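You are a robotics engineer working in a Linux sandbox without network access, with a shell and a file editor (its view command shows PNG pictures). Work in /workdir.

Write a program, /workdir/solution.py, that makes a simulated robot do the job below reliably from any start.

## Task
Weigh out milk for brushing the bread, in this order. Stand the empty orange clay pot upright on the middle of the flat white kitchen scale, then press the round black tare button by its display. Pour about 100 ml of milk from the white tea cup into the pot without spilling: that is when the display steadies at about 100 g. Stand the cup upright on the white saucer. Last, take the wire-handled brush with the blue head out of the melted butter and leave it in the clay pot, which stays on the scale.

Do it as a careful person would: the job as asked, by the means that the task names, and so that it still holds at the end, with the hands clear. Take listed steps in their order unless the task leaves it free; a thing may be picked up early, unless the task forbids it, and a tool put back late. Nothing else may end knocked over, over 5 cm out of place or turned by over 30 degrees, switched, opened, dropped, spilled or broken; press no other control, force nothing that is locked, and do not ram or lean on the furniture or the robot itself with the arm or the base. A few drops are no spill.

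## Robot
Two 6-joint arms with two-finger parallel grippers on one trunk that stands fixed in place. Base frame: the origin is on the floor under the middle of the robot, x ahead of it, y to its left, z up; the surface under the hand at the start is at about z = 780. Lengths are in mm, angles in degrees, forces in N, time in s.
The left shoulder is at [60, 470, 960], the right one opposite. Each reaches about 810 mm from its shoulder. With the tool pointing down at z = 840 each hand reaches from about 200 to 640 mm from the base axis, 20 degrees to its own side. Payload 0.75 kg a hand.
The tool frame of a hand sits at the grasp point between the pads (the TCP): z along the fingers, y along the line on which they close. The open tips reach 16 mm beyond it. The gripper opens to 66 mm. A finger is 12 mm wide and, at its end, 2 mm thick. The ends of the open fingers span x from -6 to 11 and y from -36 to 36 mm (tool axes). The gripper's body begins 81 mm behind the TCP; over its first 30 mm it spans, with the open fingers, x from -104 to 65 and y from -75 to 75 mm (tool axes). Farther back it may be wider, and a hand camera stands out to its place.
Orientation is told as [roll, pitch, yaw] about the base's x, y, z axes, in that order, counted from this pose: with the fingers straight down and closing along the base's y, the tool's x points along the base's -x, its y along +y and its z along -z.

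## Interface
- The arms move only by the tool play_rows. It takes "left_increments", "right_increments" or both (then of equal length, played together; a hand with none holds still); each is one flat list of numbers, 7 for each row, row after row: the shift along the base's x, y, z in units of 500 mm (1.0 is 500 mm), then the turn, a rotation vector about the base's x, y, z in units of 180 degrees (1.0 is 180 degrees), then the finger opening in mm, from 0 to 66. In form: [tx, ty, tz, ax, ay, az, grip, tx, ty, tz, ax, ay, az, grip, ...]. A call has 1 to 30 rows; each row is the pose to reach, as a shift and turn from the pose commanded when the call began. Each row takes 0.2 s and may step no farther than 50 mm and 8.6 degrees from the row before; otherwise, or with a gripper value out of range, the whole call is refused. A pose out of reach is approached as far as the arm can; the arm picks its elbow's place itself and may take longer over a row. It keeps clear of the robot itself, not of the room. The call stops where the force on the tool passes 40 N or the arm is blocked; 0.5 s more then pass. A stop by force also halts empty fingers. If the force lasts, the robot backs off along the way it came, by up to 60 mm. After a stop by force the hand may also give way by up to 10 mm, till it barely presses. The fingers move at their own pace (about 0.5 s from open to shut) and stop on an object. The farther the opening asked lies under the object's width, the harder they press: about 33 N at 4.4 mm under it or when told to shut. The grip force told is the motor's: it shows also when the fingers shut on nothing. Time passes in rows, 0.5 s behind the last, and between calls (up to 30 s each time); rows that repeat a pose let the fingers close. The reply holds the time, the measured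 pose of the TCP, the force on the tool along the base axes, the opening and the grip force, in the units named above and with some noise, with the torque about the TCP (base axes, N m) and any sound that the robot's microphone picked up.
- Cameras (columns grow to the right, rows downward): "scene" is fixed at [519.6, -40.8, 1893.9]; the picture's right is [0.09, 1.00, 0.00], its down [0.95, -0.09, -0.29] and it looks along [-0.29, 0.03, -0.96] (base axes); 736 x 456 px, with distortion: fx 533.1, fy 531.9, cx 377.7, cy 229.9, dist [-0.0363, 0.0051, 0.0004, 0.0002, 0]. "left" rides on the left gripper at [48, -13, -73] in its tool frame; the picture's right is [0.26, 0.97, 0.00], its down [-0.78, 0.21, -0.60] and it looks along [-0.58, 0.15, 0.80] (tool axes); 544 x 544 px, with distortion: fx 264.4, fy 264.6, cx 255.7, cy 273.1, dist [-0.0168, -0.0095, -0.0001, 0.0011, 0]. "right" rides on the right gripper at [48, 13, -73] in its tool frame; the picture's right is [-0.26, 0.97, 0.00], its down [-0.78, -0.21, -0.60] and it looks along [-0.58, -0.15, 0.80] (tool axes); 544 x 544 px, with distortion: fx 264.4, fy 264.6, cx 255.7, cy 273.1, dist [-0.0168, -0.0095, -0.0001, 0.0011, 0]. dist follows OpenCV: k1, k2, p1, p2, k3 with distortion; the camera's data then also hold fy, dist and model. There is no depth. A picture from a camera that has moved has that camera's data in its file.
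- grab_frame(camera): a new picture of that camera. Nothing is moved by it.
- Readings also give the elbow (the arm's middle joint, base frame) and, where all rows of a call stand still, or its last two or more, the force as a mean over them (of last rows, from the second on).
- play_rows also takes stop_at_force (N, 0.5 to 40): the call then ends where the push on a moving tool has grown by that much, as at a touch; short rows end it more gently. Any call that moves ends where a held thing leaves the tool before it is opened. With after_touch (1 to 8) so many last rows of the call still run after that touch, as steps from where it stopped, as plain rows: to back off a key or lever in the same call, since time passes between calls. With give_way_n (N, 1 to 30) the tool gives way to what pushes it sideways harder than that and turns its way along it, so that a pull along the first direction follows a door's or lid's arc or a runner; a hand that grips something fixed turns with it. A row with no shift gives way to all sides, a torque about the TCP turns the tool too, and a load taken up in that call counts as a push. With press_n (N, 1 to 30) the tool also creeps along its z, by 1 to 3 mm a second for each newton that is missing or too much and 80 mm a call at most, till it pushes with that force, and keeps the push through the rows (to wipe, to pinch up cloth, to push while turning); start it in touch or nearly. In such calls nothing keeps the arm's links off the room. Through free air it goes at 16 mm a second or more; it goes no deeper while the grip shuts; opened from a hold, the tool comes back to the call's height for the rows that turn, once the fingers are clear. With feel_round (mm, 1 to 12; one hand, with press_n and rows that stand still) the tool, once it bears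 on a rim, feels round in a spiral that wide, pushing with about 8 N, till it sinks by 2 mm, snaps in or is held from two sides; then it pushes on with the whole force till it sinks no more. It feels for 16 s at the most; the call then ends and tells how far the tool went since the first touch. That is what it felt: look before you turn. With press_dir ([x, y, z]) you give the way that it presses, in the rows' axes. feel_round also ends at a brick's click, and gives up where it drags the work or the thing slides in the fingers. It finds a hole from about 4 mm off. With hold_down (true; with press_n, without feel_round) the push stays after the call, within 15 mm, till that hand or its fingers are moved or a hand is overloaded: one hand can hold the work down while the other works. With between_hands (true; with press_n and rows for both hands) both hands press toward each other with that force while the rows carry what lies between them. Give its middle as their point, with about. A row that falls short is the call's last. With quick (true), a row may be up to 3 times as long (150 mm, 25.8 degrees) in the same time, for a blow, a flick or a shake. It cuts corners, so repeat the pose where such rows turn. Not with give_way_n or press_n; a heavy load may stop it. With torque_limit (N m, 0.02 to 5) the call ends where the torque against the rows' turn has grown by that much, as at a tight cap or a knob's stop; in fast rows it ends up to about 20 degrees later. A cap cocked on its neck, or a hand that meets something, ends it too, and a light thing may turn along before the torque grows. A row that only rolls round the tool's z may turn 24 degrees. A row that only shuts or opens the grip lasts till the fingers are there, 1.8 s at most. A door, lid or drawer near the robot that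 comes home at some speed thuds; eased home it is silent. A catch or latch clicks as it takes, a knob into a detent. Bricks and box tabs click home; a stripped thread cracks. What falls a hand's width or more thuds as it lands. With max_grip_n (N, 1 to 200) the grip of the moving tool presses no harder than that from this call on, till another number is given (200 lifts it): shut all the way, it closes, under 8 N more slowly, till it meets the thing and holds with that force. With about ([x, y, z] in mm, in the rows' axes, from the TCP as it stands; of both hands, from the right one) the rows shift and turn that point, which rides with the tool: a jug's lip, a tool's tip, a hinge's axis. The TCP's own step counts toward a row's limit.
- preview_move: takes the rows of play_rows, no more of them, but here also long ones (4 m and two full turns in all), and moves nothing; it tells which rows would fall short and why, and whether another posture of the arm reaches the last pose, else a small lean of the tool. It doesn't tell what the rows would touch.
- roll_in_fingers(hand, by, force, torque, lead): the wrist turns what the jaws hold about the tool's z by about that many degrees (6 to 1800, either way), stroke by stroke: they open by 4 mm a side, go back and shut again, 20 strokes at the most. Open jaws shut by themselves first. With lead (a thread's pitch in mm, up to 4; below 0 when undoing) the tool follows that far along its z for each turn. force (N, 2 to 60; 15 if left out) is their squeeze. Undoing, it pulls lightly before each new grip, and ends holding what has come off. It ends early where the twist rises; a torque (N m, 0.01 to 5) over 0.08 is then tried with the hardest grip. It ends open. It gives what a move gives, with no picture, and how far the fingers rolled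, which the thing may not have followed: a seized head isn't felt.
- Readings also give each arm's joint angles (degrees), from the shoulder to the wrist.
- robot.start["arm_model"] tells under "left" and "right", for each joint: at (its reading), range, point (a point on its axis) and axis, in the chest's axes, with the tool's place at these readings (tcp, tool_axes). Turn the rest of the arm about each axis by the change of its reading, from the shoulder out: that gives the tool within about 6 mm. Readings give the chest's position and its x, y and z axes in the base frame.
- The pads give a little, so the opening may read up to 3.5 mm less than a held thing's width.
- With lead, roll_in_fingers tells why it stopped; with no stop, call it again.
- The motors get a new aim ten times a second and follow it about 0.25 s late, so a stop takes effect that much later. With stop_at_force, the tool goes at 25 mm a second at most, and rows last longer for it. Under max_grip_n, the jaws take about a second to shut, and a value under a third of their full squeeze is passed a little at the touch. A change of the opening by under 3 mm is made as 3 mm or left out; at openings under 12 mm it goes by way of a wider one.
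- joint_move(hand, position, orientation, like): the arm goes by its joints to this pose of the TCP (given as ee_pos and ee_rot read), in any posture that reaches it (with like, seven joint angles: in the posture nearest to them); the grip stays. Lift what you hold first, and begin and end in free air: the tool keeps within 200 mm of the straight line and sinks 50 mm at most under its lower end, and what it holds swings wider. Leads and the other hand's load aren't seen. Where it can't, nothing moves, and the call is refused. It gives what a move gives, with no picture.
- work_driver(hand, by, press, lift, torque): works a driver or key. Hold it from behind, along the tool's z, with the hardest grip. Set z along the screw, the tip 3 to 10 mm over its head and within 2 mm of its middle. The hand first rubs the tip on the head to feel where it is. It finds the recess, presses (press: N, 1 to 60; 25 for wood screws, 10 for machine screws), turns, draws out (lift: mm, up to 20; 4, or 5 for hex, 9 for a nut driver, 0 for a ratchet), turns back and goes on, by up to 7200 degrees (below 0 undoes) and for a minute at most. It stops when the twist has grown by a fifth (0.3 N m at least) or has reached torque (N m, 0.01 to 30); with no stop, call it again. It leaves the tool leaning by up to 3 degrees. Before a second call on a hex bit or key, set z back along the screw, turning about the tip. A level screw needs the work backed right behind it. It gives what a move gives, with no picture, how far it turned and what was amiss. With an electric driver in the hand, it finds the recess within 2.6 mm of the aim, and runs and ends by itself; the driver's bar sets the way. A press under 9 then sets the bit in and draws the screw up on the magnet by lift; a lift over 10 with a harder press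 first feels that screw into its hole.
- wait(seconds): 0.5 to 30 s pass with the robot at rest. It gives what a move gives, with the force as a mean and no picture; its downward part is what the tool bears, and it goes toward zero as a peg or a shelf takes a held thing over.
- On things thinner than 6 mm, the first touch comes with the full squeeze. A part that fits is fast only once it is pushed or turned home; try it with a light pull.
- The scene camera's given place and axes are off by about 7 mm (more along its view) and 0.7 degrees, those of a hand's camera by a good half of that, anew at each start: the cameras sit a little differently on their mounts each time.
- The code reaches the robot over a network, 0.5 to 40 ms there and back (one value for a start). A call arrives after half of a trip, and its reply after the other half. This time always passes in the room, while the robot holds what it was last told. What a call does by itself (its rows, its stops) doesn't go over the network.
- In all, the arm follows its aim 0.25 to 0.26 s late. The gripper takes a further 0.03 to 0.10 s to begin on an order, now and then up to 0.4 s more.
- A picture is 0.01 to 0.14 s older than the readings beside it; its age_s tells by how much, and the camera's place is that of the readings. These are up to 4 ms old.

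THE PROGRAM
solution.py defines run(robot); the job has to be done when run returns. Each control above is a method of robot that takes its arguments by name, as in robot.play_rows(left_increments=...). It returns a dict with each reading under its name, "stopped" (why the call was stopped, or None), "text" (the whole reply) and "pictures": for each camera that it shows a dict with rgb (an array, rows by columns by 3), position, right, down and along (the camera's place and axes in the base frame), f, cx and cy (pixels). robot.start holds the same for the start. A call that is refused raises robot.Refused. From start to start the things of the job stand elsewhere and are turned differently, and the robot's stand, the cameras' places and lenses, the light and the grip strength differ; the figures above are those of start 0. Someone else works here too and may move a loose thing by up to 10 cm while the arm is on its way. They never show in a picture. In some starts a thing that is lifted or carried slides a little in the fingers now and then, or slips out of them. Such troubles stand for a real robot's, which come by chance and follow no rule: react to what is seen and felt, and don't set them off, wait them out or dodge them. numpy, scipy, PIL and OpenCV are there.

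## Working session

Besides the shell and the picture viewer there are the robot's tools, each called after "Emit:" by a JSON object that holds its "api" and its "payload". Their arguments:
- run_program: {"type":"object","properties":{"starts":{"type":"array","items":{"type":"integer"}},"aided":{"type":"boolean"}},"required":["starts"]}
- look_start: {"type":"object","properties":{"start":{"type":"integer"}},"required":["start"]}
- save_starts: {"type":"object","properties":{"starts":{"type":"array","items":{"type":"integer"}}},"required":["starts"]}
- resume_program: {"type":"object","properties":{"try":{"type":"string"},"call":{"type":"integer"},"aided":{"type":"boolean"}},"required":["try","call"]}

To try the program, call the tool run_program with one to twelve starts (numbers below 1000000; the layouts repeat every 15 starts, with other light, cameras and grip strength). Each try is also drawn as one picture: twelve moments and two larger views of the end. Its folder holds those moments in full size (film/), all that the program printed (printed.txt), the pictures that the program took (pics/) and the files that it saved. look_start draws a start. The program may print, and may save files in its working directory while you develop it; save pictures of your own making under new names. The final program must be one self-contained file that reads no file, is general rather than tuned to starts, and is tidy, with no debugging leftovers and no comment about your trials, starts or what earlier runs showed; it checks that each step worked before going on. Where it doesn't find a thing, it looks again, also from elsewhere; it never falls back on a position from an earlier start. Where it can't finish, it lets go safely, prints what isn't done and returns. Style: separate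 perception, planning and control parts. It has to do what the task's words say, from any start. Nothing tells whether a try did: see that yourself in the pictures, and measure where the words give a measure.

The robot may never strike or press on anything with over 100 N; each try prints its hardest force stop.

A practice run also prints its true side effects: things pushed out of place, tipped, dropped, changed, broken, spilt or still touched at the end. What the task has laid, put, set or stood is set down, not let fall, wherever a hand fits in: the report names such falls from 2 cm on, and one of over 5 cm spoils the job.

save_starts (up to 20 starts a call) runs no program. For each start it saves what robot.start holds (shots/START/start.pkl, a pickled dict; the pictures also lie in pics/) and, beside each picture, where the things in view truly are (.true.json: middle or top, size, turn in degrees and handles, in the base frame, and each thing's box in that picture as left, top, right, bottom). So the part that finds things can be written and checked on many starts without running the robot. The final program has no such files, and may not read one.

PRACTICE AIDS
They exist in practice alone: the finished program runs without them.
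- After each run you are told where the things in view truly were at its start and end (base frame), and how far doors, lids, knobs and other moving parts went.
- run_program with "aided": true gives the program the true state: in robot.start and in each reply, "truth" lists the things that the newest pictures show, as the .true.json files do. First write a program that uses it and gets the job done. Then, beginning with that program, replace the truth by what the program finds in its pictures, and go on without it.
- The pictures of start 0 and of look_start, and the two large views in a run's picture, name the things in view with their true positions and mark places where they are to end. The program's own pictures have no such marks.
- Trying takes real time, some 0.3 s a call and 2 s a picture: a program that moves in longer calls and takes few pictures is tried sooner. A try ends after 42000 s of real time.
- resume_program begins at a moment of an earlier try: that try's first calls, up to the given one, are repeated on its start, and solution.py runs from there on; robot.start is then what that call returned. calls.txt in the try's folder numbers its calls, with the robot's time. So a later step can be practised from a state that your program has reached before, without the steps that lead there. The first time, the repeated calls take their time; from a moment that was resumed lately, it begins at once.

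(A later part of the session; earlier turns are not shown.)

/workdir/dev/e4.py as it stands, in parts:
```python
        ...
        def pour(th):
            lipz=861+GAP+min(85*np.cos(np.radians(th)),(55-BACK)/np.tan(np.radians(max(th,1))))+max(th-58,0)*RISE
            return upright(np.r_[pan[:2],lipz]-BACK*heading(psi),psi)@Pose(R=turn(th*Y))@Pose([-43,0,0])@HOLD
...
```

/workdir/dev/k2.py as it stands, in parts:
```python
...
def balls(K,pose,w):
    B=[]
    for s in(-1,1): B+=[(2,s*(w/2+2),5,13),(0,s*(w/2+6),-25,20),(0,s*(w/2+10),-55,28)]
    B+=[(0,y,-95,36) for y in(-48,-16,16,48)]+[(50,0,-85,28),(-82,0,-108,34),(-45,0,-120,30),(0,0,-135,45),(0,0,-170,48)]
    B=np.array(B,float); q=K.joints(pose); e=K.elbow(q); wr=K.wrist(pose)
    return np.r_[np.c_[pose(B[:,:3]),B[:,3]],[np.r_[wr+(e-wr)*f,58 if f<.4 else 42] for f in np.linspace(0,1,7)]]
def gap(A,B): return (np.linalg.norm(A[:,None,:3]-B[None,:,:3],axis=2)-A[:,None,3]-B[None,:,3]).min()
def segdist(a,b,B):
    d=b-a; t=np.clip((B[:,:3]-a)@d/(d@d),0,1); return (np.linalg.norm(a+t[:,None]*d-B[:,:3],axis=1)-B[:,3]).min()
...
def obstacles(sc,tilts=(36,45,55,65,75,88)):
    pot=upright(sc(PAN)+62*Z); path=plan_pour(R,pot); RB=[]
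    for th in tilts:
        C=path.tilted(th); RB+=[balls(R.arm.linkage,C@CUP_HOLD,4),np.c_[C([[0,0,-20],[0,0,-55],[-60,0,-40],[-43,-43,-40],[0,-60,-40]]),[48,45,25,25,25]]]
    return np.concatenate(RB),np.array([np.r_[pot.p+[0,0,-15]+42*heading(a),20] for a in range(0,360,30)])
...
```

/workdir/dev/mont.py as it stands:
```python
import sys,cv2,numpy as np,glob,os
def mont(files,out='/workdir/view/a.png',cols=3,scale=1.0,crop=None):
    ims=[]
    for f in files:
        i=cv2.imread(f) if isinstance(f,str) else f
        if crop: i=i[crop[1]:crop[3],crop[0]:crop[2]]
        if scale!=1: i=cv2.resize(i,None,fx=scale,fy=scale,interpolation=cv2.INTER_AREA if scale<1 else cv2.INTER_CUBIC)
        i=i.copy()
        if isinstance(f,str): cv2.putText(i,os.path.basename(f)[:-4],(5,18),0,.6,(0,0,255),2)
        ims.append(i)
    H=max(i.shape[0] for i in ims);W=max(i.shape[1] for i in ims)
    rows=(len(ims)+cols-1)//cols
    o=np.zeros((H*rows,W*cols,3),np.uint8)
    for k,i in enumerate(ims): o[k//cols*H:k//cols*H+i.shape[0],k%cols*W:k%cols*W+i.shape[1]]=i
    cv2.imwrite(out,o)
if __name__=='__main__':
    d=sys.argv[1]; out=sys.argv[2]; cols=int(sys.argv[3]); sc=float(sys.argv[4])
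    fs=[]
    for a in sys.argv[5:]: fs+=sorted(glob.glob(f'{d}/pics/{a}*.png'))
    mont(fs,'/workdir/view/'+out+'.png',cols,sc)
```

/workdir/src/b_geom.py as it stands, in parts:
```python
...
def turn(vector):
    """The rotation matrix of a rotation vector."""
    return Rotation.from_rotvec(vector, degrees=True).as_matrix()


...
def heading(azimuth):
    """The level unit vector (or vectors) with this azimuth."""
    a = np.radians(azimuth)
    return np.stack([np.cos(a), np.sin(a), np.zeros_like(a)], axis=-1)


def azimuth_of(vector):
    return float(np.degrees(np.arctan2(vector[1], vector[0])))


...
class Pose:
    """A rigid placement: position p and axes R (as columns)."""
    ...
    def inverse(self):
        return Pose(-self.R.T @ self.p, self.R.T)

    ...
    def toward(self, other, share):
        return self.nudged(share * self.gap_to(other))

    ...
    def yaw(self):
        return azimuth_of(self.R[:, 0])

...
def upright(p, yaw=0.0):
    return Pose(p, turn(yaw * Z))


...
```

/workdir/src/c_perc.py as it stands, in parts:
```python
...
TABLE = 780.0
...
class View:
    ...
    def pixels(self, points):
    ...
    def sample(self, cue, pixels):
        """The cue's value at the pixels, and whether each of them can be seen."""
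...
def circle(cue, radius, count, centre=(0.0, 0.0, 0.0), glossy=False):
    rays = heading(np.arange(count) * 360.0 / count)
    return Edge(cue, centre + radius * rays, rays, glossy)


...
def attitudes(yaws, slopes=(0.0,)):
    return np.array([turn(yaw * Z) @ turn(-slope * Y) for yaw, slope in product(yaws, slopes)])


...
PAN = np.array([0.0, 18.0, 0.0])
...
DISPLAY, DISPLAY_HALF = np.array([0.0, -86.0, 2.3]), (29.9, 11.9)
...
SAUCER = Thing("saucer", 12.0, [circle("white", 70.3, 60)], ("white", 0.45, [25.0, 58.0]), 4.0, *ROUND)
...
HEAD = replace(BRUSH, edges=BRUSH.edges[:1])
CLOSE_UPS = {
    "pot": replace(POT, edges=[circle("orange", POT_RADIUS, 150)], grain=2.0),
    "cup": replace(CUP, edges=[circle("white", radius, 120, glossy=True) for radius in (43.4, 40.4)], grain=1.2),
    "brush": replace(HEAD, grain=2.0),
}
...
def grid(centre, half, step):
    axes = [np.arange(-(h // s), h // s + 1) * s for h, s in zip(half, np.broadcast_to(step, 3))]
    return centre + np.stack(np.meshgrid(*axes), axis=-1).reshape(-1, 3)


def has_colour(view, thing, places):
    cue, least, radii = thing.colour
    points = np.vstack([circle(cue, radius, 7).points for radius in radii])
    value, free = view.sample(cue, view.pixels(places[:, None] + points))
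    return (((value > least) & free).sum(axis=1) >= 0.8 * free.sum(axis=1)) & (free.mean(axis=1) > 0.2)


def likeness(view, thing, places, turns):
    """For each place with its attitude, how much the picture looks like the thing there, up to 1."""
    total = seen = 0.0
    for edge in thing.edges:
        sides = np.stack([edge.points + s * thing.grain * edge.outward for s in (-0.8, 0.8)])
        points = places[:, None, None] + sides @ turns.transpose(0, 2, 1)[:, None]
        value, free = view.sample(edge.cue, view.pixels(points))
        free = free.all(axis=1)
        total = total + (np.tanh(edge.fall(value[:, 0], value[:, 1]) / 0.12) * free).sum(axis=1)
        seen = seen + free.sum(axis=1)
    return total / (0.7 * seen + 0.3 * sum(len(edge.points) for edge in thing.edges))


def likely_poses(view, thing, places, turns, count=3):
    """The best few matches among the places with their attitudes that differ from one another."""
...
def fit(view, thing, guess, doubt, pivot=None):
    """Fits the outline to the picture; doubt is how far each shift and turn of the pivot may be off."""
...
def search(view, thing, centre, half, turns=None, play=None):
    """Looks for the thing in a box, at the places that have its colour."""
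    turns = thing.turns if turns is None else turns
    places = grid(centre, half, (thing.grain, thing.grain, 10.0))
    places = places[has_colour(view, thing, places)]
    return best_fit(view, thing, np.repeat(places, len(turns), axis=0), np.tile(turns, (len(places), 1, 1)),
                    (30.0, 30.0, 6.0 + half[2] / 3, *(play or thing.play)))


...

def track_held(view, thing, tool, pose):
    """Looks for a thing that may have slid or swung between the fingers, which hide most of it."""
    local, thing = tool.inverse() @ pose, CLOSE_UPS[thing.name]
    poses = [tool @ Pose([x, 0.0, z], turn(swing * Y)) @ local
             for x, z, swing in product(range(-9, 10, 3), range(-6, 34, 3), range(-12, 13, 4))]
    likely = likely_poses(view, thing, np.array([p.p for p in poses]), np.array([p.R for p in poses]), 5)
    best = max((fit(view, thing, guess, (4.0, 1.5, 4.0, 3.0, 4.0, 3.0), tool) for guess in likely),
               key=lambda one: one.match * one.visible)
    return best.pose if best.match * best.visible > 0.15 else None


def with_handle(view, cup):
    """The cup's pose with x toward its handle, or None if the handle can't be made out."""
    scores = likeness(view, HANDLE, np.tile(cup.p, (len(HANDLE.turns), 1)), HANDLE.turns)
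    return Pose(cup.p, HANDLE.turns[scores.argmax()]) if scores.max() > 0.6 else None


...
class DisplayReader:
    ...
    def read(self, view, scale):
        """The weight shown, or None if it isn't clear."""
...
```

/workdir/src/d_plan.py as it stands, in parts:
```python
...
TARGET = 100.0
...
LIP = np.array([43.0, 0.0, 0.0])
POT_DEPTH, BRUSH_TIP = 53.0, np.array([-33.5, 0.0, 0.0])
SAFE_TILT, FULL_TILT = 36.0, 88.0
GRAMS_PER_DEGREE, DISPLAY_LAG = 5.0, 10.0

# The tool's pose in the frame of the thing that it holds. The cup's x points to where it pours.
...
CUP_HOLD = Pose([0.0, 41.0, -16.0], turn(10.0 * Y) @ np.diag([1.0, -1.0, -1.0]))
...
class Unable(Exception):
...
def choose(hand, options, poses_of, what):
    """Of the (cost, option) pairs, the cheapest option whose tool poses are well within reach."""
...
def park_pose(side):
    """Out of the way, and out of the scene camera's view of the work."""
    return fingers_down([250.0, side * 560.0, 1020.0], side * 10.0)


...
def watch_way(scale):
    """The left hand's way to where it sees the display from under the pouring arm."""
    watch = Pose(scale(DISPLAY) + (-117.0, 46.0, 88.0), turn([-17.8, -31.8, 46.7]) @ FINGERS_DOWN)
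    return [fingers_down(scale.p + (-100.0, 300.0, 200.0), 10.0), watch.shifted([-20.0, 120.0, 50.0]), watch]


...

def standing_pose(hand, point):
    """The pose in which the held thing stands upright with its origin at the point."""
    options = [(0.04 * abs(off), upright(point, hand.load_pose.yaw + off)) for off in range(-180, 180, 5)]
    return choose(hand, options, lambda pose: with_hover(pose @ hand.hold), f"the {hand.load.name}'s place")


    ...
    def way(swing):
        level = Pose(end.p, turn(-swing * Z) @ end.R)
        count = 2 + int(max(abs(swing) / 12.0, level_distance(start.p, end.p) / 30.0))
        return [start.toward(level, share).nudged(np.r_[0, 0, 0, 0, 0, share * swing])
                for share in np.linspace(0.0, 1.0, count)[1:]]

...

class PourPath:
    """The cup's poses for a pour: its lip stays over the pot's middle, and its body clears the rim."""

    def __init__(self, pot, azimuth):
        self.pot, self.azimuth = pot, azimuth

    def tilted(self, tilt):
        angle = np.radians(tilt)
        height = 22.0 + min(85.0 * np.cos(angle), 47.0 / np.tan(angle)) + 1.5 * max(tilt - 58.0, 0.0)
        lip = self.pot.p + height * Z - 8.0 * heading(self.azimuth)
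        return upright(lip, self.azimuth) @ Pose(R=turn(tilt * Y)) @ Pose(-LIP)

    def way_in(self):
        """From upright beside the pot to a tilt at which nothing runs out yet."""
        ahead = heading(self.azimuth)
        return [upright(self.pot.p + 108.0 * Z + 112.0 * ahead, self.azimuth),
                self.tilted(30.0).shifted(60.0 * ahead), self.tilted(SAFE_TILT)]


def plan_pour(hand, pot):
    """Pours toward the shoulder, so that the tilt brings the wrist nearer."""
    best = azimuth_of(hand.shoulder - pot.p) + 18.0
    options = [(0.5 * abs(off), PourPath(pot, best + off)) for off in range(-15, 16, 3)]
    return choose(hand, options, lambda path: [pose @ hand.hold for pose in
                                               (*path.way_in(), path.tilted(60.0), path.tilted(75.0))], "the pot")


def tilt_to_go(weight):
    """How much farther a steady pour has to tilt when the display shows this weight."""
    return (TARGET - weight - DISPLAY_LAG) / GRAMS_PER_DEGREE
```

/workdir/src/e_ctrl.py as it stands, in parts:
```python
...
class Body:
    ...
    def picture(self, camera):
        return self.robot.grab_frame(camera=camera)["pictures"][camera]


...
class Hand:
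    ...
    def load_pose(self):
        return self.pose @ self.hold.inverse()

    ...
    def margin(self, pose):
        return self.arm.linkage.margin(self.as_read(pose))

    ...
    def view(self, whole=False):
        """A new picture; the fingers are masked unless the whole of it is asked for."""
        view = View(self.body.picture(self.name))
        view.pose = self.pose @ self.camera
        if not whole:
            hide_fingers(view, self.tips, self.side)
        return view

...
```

```bash
cd /workdir; cat runs/015_start5/dev.txt | cut -c1-210 | head -120; cat dev/lib.py
```

```text
#3 t8 search scale err [-5.4 -25.7 9.0] lean 0.3/0  1.8s
#3 t8 search pot err [-5.0 -25.0 9.6] lean 0.6/0  0.1s
#3 t8 search brush err [0.3 -24.9 1.4] lean 4.3/36  0.6s
#3 t8 search cup err [-6.5 -23.7 15.8] lean 0.7/0  0.4s
#3 t8 search saucer err [-6.1 -30.2 5.5] lean 0.9/0  0.1s
#5 t16 search scale err [-2.3 1.5 -0.8] lean 1.8/0  0.3s
#6 t17 set_grip right 44.0 -> 44.2
#8 t20 calibrate right bias [-1.2 -1.3 2.8] level 3.0 cam [46.3 13.5 -70.4] scale err [0.7 0.0 0.0]
#12 t31 search scale err [4.7 4.1 -5.2] lean 1.6/0  0.2s
#13 t33 set_grip left 44.0 -> 44.2
#15 t35 calibrate left bias [-0.6 1.5 0.3] level 5.0 cam [42.5 -13.7 -71.4] scale err [2.0 -2.2 0.0]
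#18 t40 search pot err [2.2 -0.9 0.3] lean 0.3/0  0.1s
#18 t40 choose the pot margin 29 cost 0.0
#19 t42 set_grip left 44.0 -> 44.2
#21 t45 track pot err [2.1 1.8 -0.1] lean 0.8/0  0.1s
#23 t47 track pot err [2.1 1.2 0.0] lean 0.7/0  0.1s
#27 t54 set_grip left 0.0 -> 4.5
#28 t54 slide pot true [0.0 0.0 0.0] seen [2.2 2.6 0.2 0.4 -1.2 -0.3] w 4.5 err [5.1 1.2 -2.0] lean 0.7/3 z 844
#30 t56 slide pot true [-0.5 -0.6 0.1] seen [2.2 2.7 -1.3 2.0 -1.6 -0.0] w 4.5 err [4.9 1.0 -2.0] lean 1.9/2 z 857
#32 t58 slide pot true [-0.2 0.5 0.0] seen [2.2 2.8 -1.1 2.0 -2.2 -0.0] w 4.5 err [5.7 0.1 -2.1] lean 1.9/2 z 887
#32 t58 choose the pot's place margin 27 cost 0.0
#34 t61 slide pot true [-0.6 0.5 -0.5] seen [2.2 2.6 0.1 0.2 -1.4 -0.3] w 4.5 err [4.9 0.5 -2.5] lean 0.4/3 z 891
#36 t64 slide pot true [-0.2 0.3 -1.2] seen [2.1 2.6 -2.1 2.2 -0.8 -0.1] w 4.5 err [5.0 0.9 -3.2] lean 0.4/3 z 886
#40 t69 slide pot true [-1.0 0.3 -1.4] seen [2.0 2.6 -2.3 2.4 -0.5 -0.1] w 4.5 err [4.4 0.8 -3.4] lean 0.2/4 z 879
#41 t72 TEXT stopped in row 10 (left hand): the force on the tool changed by as much as was asked; the commanded pose now lies on the row's line, as far along as t
#41 t72 touch True above goal 14.3 F [-5.3, 7.5, -1.6]
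#42 t74 set_grip left 44.0 -> 43.5
#46 t82 search pot err [1.8 -2.5 -2.3] lean 0.7/0  0.1s
#47 t86 choose the tare button margin 18 cost 0.0
#49 t91 track scale's display err [4.0 -0.5 -1.9] lean 1.2/0  0.1s
#49 t91 choose the tare button margin 18 cost 0.0
#50 t92 set_grip right 0.0 -> 0.0
#56 t103 TEXT heard: click
#56 t103 TEXT stopped in row 8 (right hand): the force on the tool changed by as much as was asked; the commanded pose now lies on the row's line, as far along as t
#56 t103 touch True above goal 13.2 F [1.5, 1.6, 1.1]
#58 t108 set_grip right 44.0 -> 44.2
#61 t111 track scale's display err [1.2 -0.4 0.1] lean 0.8/0  0.1s
#61 t111 read 0  cup tilt 0 read tilt None
#63 t114 search pot err [0.6 1.2 -1.5] lean 0.3/0  0.1s
#65 t117 search cup err [3.4 1.4 1.2] lean 0.3/0  0.3s
#65 t117 choose the cup margin 37 cost 0.0
#66 t118 set_grip right 44.0 -> 44.2
#68 t122 track cup err [1.9 -2.4 1.5] lean 0.4/0  0.1s
#70 t124 track cup err [2.2 -3.0 2.2] lean 0.5/0  0.1s
#75 t132 set_grip right 0.0 -> 4.5
#76 t132 slide cup true [0.0 0.0 0.0] seen [0.5 -0.8 -1.0 0.2 1.0 0.3] w 4.5 err [2.2 -3.0 2.2] lean 0.5/0 z 864
#78 t134 slide cup true [-0.5 -0.4 3.3] seen [-0.2 0.4 1.7 2.4 0.2 -0.7] w 4.5 err [2.6 -1.7 5.8] lean 1.4/5 z 872
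#78 t134 choose the pot margin 15 cost 0.0
#80 t138 slide cup true [-2.0 -2.1 2.7] seen [-0.1 0.3 2.0 2.1 0.1 -0.6] w 4.5 err [2.1 0.4 4.9] lean 1.3/5 z 962
#82 t141 slide cup true [-2.2 -3.1 3.5] seen [-0.3 0.5 2.0 2.5 -0.3 -1.5] w 4.5 err [1.4 0.9 5.5] lean 1.1/3 z 970
#84 t144 slide cup true [-1.6 -3.5 3.8] seen [0.0 0.6 2.5 0.9 1.4 -1.3] w 4.5 err [2.2 4.0 2.8] lean 0.6/3 z 966
#86 t147 slide cup true [-1.2 -3.4 3.3] seen [-0.2 0.8 1.7 2.9 0.1 -2.4] w 4.5 err [0.2 4.2 1.7] lean 1.0/3 z 964
#88 t151 slide cup true [1.1 -0.2 5.2] seen [0.4 0.9 1.7 3.4 -0.2 -1.0] w 4.5 err [-4.2 -18.8 -5.2] lean 29.8/31 z 978
#90 t154 slide cup true [1.4 0.7 5.5] seen [5.4 -1.1 30.0 -0.1 7.2 0.2] w 4.5 err [-3.4 -19.7 -13.2] lean 35.6/36 z 978
#96 t166 track scale's display err [-0.3 -0.6 3.2] lean 1.1/0  0.2s
#97 t166 read 0  cup tilt 37 read tilt 35.9
#99 t168 read 0  cup tilt 37 read tilt 36.1
#100 t168 slide cup true [1.2 0.9 5.9] seen [7.6 0.0 30.3 2.3 4.1 -0.9] w 4.5 err [-3.7 -20.4 -13.6] lean 36.1/37 z 986
#102 t169 read 0  cup tilt 43 read tilt 41.9
#104 t171 read 0  cup tilt 49 read tilt 48.3
#106 t172 read 0  cup tilt 55 read tilt 54.1
#108 t173 read 34  cup tilt 62 read tilt 60.9
#110 t174 read 58  cup tilt 68 read tilt 66.3
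#112 t178 read 85  cup tilt 36 read tilt 35.9
#114 t180 read 85  cup tilt 36 read tilt 35.9
#117 t187 slide cup true [1.5 1.1 5.3] seen [0.5 0.7 1.1 2.5 1.4 -0.4] w 4.2 err [-2.7 -19.4 -14.0] lean 36.0/37 z 980
#119 t191 slide cup true [-0.7 -4.2 3.1] seen [-0.0 0.7 1.7 2.9 0.6 -1.5] w 4.2 err [-1.5 2.8 -0.1] lean 0.9/3 z 966
#119 t191 choose the cup's place margin 27 cost 0.0
#121 t194 slide cup true [-0.6 -4.0 3.7] seen [-0.2 0.6 2.0 2.6 0.3 -0.7] w 4.2 err [-1.6 2.5 5.7] lean 0.4/3 z 976
#123 t198 slide cup true [0.5 -4.5 3.5] seen [-0.2 0.4 2.3 2.4 0.1 -0.6] w 4.2 err [-1.9 3.6 5.7] lean 0.6/3 z 972
#125 t201 slide cup true [2.2 -5.1 2.7] seen [-0.4 0.7 2.8 2.9 -0.0 -1.5] w 4.2 err [-2.9 5.1 5.1] lean 1.7/5 z 970
#126 t201 search saucer err [2.9 5.4 3.7] lean 0.9/0  0.1s
#126 t201 choose the cup's place margin 28 cost 0.0
#127 t203 TEXT stopped in row 9 (right hand): the force on the tool passed its limit at 40 N (the readings are from after the stop); the commanded pose is now the me
#129 t206 slide cup true [-3.0 -2.2 -7.7] seen [5.0 -0.1 28.2 3.8 -14.4 -0.8] w 8.6 err [-1.5 -0.3 -6.9] lean 6.0/9 z 930
#130 t208 TEXT stopped in row 6 (right hand): the force on the tool passed its limit at 40 N (the readings are from after the stop); the commanded pose is now the me
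#132 t209 slide cup true [-5.9 -2.9 -15.0] seen [-5.7 -2.2 -14.1 -5.2 9.9 2.9] w 5.1 err [-3.5 -0.2 -6.7] lean 5.8/2 z 918
#134 t211 slide cup true [-2.9 -1.0 -20.4] seen [-9.9 -6.2 -18.6 -6.4 3.0 3.8] w 8.0 err [-1.9 3.8 -3.3] lean 6.8/5 z 916
#135 t212 TEXT stopped in row 4 (right hand): the force on the tool passed its limit at 40 N (the readings are from after the stop); the commanded pose is now the me
#136 t214 TEXT stopped in row 6 (right hand): the force on the tool passed its limit at 40 N (the readings are from after the stop); the commanded pose is now the me
#138 t216 slide cup true [-0.5 -1.5 -22.8] seen [-1.7 -3.3 -25.7 -4.9 8.1 2.2] w 8.3 err [-4.3 2.0 -0.9] lean 7.5/5 z 914
#139 t217 TEXT stopped in row 2 (right hand): the force on the tool passed its limit at 40 N (the readings are from after the stop); the commanded pose is now the me
#140 t218 TEXT stopped in row 6 (right hand): the force on the tool passed its limit at 40 N (the readings are from after the stop); the commanded pose is now the me
#142 t223 slide cup true [-1.8 -1.9 -20.4] seen [-2.6 -0.8 -23.0 -1.1 -7.4 0.4] w 3.2 err [-1.8 1.8 4.6] lean 0.5/2 z 900
#146 t228 slide cup true [-2.1 -1.3 -19.4] seen [-1.9 -0.7 -20.3 0.6 -2.9 -1.3] w 3.2 err [-0.9 2.5 3.3] lean 0.3/2 z 880
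#147 t230 TEXT stopped in row 7 (right hand): the force on the tool changed by as much as was asked; the commanded pose now lies on the row's line, as far along as t
#147 t230 touch True above goal 17.2 F [-0.7, 1.6, -2.9]
#148 t232 set_grip right 44.0 -> 43.5
#159 t251 search pot err [2.6 -2.6 -1.7] lean 0.4/0  0.1s
#161 t254 search brush err [3.2 2.4 2.6] lean 34.8/36  40.6s
#161 t254 choose the brush margin 23 cost 0.0
#162 t285 set_grip left 44.0 -> 43.5
#164 t288 track brush err [1.9 5.9 1.0] lean 35.7/36  0.1s
#166 t290 track brush err [2.1 5.6 2.1] lean 35.7/36  0.1s
#170 t297 set_grip left 0.0 -> 8.0
#171 t297 slide brush true [0.0 0.0 0.0] seen [1.2 -1.7 -5.3 3.6 9.5 -0.0] w 8.0 err [0.7 7.0 2.1] lean 35.7/36 z 807
#173 t300 slide brush true [0.6 0.7 -0.5] seen [1.0 -1.4 -4.3 2.9 8.2 -0.0] w 8.0 err [1.5 6.7 1.9] lean 35.2/36 z 816
#173 t300 choose the pot margin 16 cost 0.4
#175 t303 slide brush true [-0.7 0.8 0.2] seen [0.4 -1.6 -4.1 0.1 3.4 -0.3] w 8.0 err [1.1 5.2 2.7] lean 35.1/36 z 901
#177 t306 slide brush true [0.3 1.3 -0.3] seen [1.0 -1.3 -3.6 1.8 6.6 -0.2] w 8.0 err [1.4 6.4 1.6] lean 36.0/36 z 906
#179 t308 slide brush true [0.2 1.2 -1.4] seen [1.2 -1.6 -4.5 3.0 8.2 -0.1] w 8.0 err [0.7 6.2 0.8] lean 36.5/37 z 906
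#181 t311 slide brush true [-0.1 1.5 -2.1] seen [0.4 -1.4 -5.0 2.6 3.7 0.3] w 8.0 err [0.2 5.8 -0.0] lean 36.4/37 z 913
#187 t320 slide brush true [-0.8 0.9 -1.9] seen [0.6 -1.1 -3.2 1.6 2.5 -0.0] w 8.0 err [-0.4 5.5 0.0] lean 35.8/36 z 834
#188 t323 set_grip left 44.0 -> 44.2
#193 t331 search brush err [8.1 -0.2 -9.6] lean 53.5/34  39.7s
#195 t364 track scale's display err [2.4 -1.2 -1.9] lean 0.9/0  0.1s
#195 t364 read 104  cup tilt 0 read tilt None
import pickle,glob,time,sys,os
for f in('a_head','b_geom','c_perc'): exec(open(f'/workdir/src/{f}.py').read())
from mont import mont
np.set_printoptions(suppress=True,precision=1,linewidth=200,formatter={'float':lambda v:'%5.1f'%v})
SIDE={'left':1,'right':-1}
def toolpose(d,h): return Pose(d[h+'_ee_pos'],Rotation.from_euler('xyz',d[h+'_ee_rot'],degrees=True).as_matrix()@FINGERS_DOWN)
def shots(run):
    L=pickle.load(open(run+'/log.pkl','rb')); T={}; out=[]
    for i,(n,a,d) in enumerate(L):
        if 'left_ee_pos' in d: last=d
        for t in d.get('truth',[]) or []:
            if not(t['name']=='saucer' and 'top' not in t): T[t['name']]=t
        if n=='grab_frame':
            c=a['camera']; out.append(dict(i=i,cam=c,tag=d.get('tag'),pic=d['pictures'][c],T=dict(T),last=last))
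    return out
def SURVEY(): return sorted([r for r in glob.glob('/workdir/runs/01[01]_*') if r[-10:]!='010_start4'],key=lambda r:int(r.split('start')[-1]))
def truepos(T,n):
    if n=='pot': c=T['clay pot']['centre']; return np.r_[c[:2],c[2]+30]
    if n=='cup': return np.r_[T['tea cup']['centre'][:2],864.5]-17.7*heading(T['tea cup']['yaw'])
    if n=='saucer': return np.r_[T['saucer']['top'][:2],792]
    if n=='brush': return truebrush(T).p
    if n=='scale': return np.r_[T['kitchen scale']['centre'][:2],797.5]
def handview(s,B=np.eye(3),shift=np.zeros(3),hide=True):
    v=View(s['pic']); h=s['cam']; t=toolpose(s['last'],h); g=SIDE[h]; w=s['last'][h+'_grip_width']
    v.tool=Pose(t.p,B@t.R); v.pose=v.tool@(t.inverse()@v.pose).shifted(shift); v.tips=v.tool(fingertips(w,g))
    if hide: hide_fingers(v,v.tips,g)
    return v
def truebrush(T):
    b=T['basting brush']; return upright(b['centre'],b['yaw'])@Pose(R=turn(-b['tilt']*Y))@Pose([-40.5,0,0])
def draw(v,items,label='',mask=True):
    im=(v.rgb[...,::-1]*255).astype(np.uint8).copy()
    if mask: im[v.free==0,2]=np.minimum(im[v.free==0,2].astype(int)+60,255)
    for th,pose in items:
        for e in th.edges:
            for u in v.pixels(pose(e.points)): cv2.circle(im,tuple((u*8).round().astype(int).tolist()),10,(0,255,0),-1,cv2.LINE_AA,3)
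    cv2.putText(im,label,(5,im.shape[0]-10),0,.8,(0,255,255),2); return im
```

View /workdir/runs/015_start5/film.png

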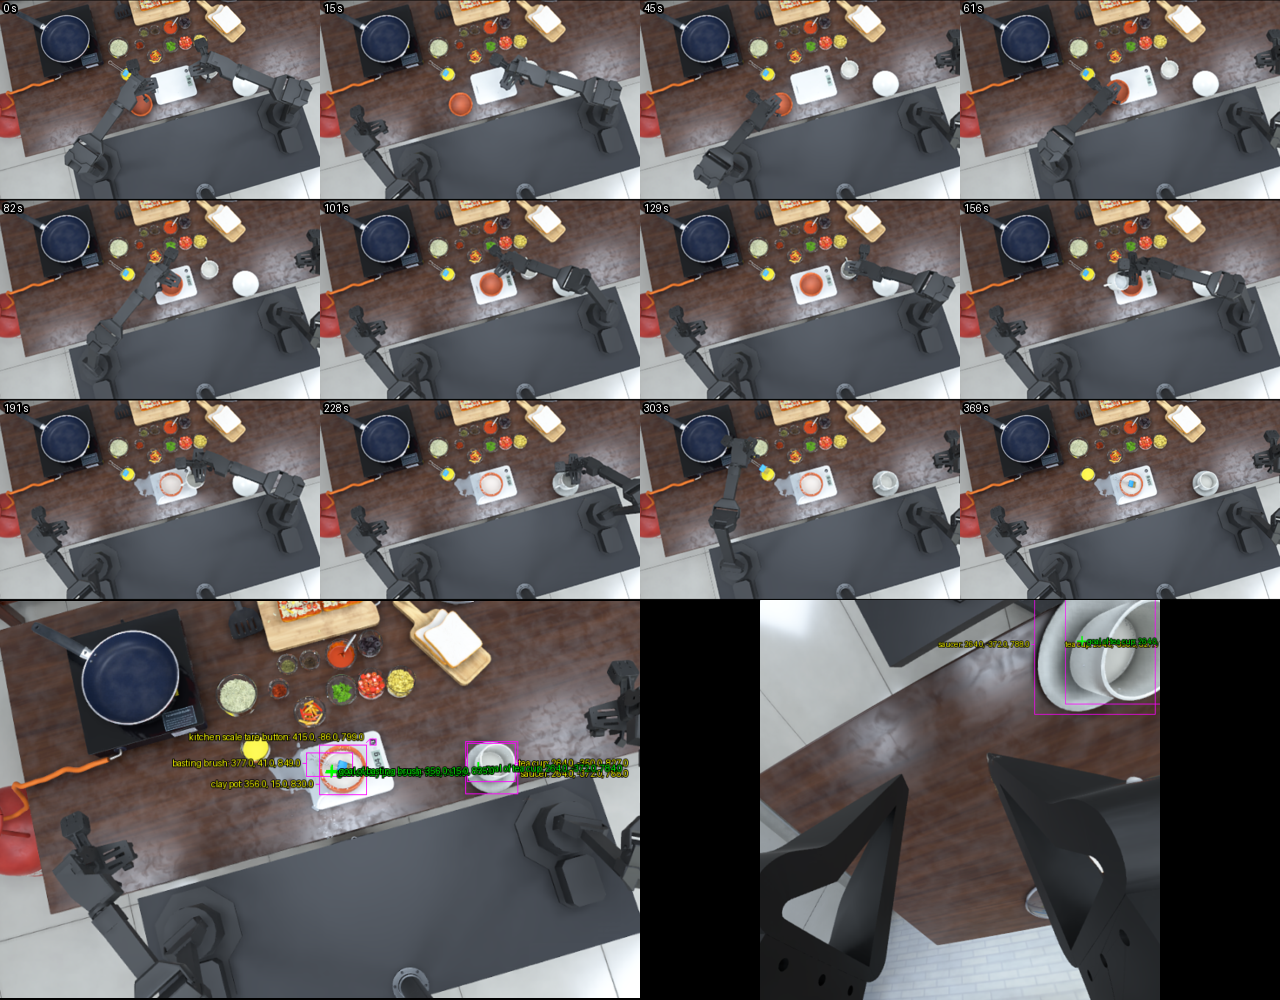

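```bash
cd /workdir && mkdir -p old && cp -r src old/src015 && python - <<'E'
import re
def sub(path, a, b):
    s=open(path).read(); assert s.count(a)==1,(path,a,s.count(a)); open(path,'w').write(s.replace(a,b))
P='src/c_perc.py'
s=open(P).read()
i=s.index('def track_held'); j=s.index('def with_handle')
s=s[:i]+'''def track_held(view, thing, tool, pose, moves):
    """Looks for a thing between the fingers, which hide most of it; it may have made one of the moves."""
    local, thing = tool.inverse() @ pose, CLOSE_UPS[thing.name]
    poses = [tool @ move @ local for move in moves]
    likely = likely_poses(view, thing, np.array([p.p for p in poses]), np.array([p.R for p in poses]), 4)
    fits = [fit(view, thing, guess, (2.0, 1.5, 3.0, 2.0, 2.0, 1.5), tool) for guess in (pose, *likely)]
    scores = np.array([one.match * one.visible for one in fits])
    scores[0] *= 1.2
    return fits[scores.argmax()].pose if scores.max() > 0.15 else None


def seatings():
    """The ways in which the shutting fingers may shift a thing."""
    return [Pose(shift) for shift in grid(np.zeros(3), (6.0, 5.0, 6.0), (1.5, 1.25, 1.5))]


def slides(thing):
    """The ways in which a thing may slide and swing between the pads."""
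    most = {"pot": 0, "cup": 12, "brush": 20}[thing.name]
    return [Pose([x, 0.0, z], turn(swing * Y))
            for x, z, swing in product(range(-8, 9, 2), range(-6, 34, 2), range(-most, most + 1, 4))]


def saucer_under(view, cup, place):
    """Looks for the saucer round the place, in what the cup leaves free of the picture."""
    rings = [circle("white", radius, 24, z * Z).points for radius, z in ((47.0, 0.0), (46.0, -50.0), (36.0, -86.0))]
    outline = view.pixels(cup(np.vstack(rings))).round().astype(np.int32)
    cv2.fillConvexPoly(view.free, cv2.convexHull(outline), 0)
    return search(view, SAUCER, np.r_[place[:2], TABLE + SAUCER.height], (140.0, 140.0, 10.0))


def holds_brush(view, pot):
    """Whether the brush's head lies in the pot."""
    return search(view, HEAD, pot.p - 30.0 * Z, (45.0, 45.0, 10.0), attitudes(range(0, 360, 10), [36.0])) is not None


'''+s[j:]
i=s.index('def has_colour'); j=s.index('def likeness')
s=s[:i]+'''def with_colour(view, thing, places):
    """Those of the places that have the thing's colour, the strongest first."""
    cue, least, radii = thing.colour
    points = np.vstack([circle(cue, radius, 7).points for radius in radii])
    value, free = view.sample(cue, view.pixels(places[:, None] + points))
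    good = (((value > least) & free).sum(axis=1) >= 0.8 * free.sum(axis=1)) & (free.mean(axis=1) > 0.2)
    return places[good][np.argsort(-value[good].mean(axis=1))]


'''+s[j:]
open(P,'w').write(s)
sub(P,'''    places = grid(centre, half, (thing.grain, thing.grain, 10.0))
    places = places[has_colour(view, thing, places)]
''','''    places = with_colour(view, thing, grid(centre, half, (thing.grain, thing.grain, 10.0)))[:150000 // len(turns)]
''')

D='src/d_plan.py'
sub(D,'''SAFE_TILT, FULL_TILT = 36.0, 88.0
GRAMS_PER_DEGREE, DISPLAY_LAG = 5.0, 10.0
''','''WAITING_TILT, FLOWING_TILT, FULL_TILT = 24.0, 60.0, 88.0
GRAMS_PER_DEGREE = 4.8
''')
sub(D,'''def standing_pose(hand, point):
    """The pose in which the held thing stands upright with its origin at the point."""
    options = [(0.04 * abs(off), upright(point, hand.load_pose.yaw + off)) for off in range(-180, 180, 5)]
''','''def standing_pose(hand, point, yaw):
    """The pose in which the held thing stands upright with its origin at the point, at about this yaw."""
    options = [(0.04 * abs(off), upright(point, yaw + off)) for off in range(-180, 180, 5)]
''')
s=open(D).read()
i=s.index('class PourPath')
s=s[:i]+'''class PourPath:
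    """The cup's poses for a pour: its lip stays over the pot, and its body and the hand clear the rim."""

    def __init__(self, pot, azimuth):
        self.pot, self.azimuth, self.ahead = pot, azimuth, heading(azimuth)
        self.beside = upright(pot.p + 108.0 * Z + 112.0 * self.ahead, azimuth)
        self.waiting = self.tilted(WAITING_TILT)

    def tilted(self, tilt):
        angle = np.radians(tilt)
        height = 17.0 + min(85.0 * np.cos(angle), 65.0 / np.tan(angle)) + 1.5 * max(tilt - 58.0, 0.0)
        lip = self.pot.p + height * Z + (10.0 + 2.2 * max(38.0 - tilt, 0.0)) * self.ahead
        return upright(lip, self.azimuth) @ Pose(R=turn(tilt * Y)) @ Pose(-LIP)


def plan_pour(hand, pot):
    """Pours toward the shoulder, so that the tilt brings the wrist nearer."""
    def tool_poses(path):
        return [pose @ hand.hold for pose in (path.beside, *map(path.tilted, np.arange(WAITING_TILT, 76.0, 7.0)))]

    best = azimuth_of(hand.shoulder - pot.p) + 18.0
    return choose(hand, [(0.5 * abs(off), PourPath(pot, best + off)) for off in range(-15, 16, 3)],
                  tool_poses, "the pot")


def ramp(start, end, pace):
    """The tilts of the rows that lead from start to end."""
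    return np.linspace(start, end, int(np.ceil(abs(end - start) / pace)) + 1)[1:]


def next_tilt(tilt, weight):
    """How far to tilt next when the display shows this weight, and whether that ends the pour."""
    rest = np.clip((TARGET - weight) / GRAMS_PER_DEGREE, 0.0, FULL_TILT - tilt)
    return (tilt + rest, True) if rest < 7.5 else (tilt + min(rest - 4.0, 10.0), False)
'''
open(D,'w').write(s)
E
cat > dev/k4.py <<'E'
from k2 import *
for xy in[(360,0),(360,50),(410,0),(410,-50),(360,-50)]:
    sc=upright([*xy,797.5]); way=[park_pose(1)]+watch_way(sc); pot=upright(sc(PAN)+62*Z); path=plan_pour(R,pot)
    W=balls(L.arm.linkage,way[-1],44); cam=way[-1](L.camera.p); disp=sc(DISPLAY)
    T=(WAITING_TILT,31,38,45,55,65,75,88)
    R0,PB=obstacles(sc,(WAITING_TILT,))
    print(xy,'az %.0f'%path.azimuth,'margin',[round(R.margin(p@CUP_HOLD)) for p in [path.beside]+[path.tilted(t) for t in T]],'way',[round(min(gap(balls(L.arm.linkage,a.toward(b,s),44),R0) for s in np.linspace(0,1,8))) for a,b in zip(way,way[1:])])
    print('    gap',[round(gap(W,obstacles(sc,(t,))[0])) for t in T],'los',[round(min(segdist(cam,disp+[s,8,0],obstacles(sc,(t,))[0]) for s in(-28,28))) for t in T],'hand-pot',[round(gap(balls(R.arm.linkage,path.tilted(t)@CUP_HOLD,4),PB)) for t in T],'low',[round((lambda B:(B[:,2]-B[:,3]).min())(balls(R.arm.linkage,path.tilted(t)@CUP_HOLD,4))) for t in T])
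    rim=np.vstack([circle('w',r,36,z*Z).points for r,z in((44,0),(43,-50),(35,-85))])
    print('    in', [round(min(path.beside.toward(path.waiting,s)(rim)[:,2])-pot.p[2]) for s in np.linspace(0,1,6)])
E
cd dev && python k4.py
```

```text
(360, 0) az -104 margin [41, 33, 27, 20, 14, 15, 24, 17, 9] way [169, 31, 25]
    gap [48, 53, 57, 58, 54, 46, 42, 37] los [102, 118, 121, 108, 87, 74, 66, 59] hand-pot [74, 76, 75, 74, 55, 42, 34, 25] low [939, 940, 940, 935, 911, 895, 886, 877]
    in [23, 21, 20, 19, 20, 20]
(360, 50) az -101 margin [25, 12, 16, 20, 17, 13, 20, 22, 12] way [170, 30, 23]
    gap [46, 51, 59, 59, 56, 49, 45, 37] los [102, 118, 122, 110, 89, 76, 68, 61] hand-pot [74, 76, 75, 74, 55, 42, 34, 25] low [939, 940, 940, 935, 911, 895, 886, 877]
    in [23, 21, 20, 19, 20, 20]
(410, 0) az -108 margin [32, 20, 24, 23, 16, 14, 21, 20, 11] way [169, 32, 28]
    gap [50, 56, 55, 54, 51, 42, 37, 32] los [102, 118, 118, 105, 84, 70, 63, 56] hand-pot [75, 76, 75, 74, 55, 42, 34, 25] low [939, 940, 940, 935, 911, 895, 886, 877]
    in [23, 21, 20, 19, 20, 20]
(410, -50) az -111 margin [43, 34, 26, 19, 14, 15, 25, 16, 8] way [169, 33, 29]
    gap [52, 54, 53, 52, 48, 39, 33, 28] los [102, 118, 115, 103, 81, 68, 60, 54] hand-pot [75, 75, 76, 74, 55, 41, 34, 24] low [939, 940, 940, 935, 911, 895, 886, 877]
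    in [23, 21, 20, 19, 20, 20]
(360, -50) az -106 margin [49, 31, 23, 17, 13, 17, 23, 13, 6] way [169, 31, 27]
    gap [49, 56, 55, 55, 52, 43, 38, 34] los [102, 118, 119, 106, 85, 71, 64, 57] hand-pot [74, 76, 75, 74, 55, 42, 34, 25] low [939, 940, 940, 935, 911, 895, 886, 877]
    in [23, 21, 20, 19, 20, 20]
```

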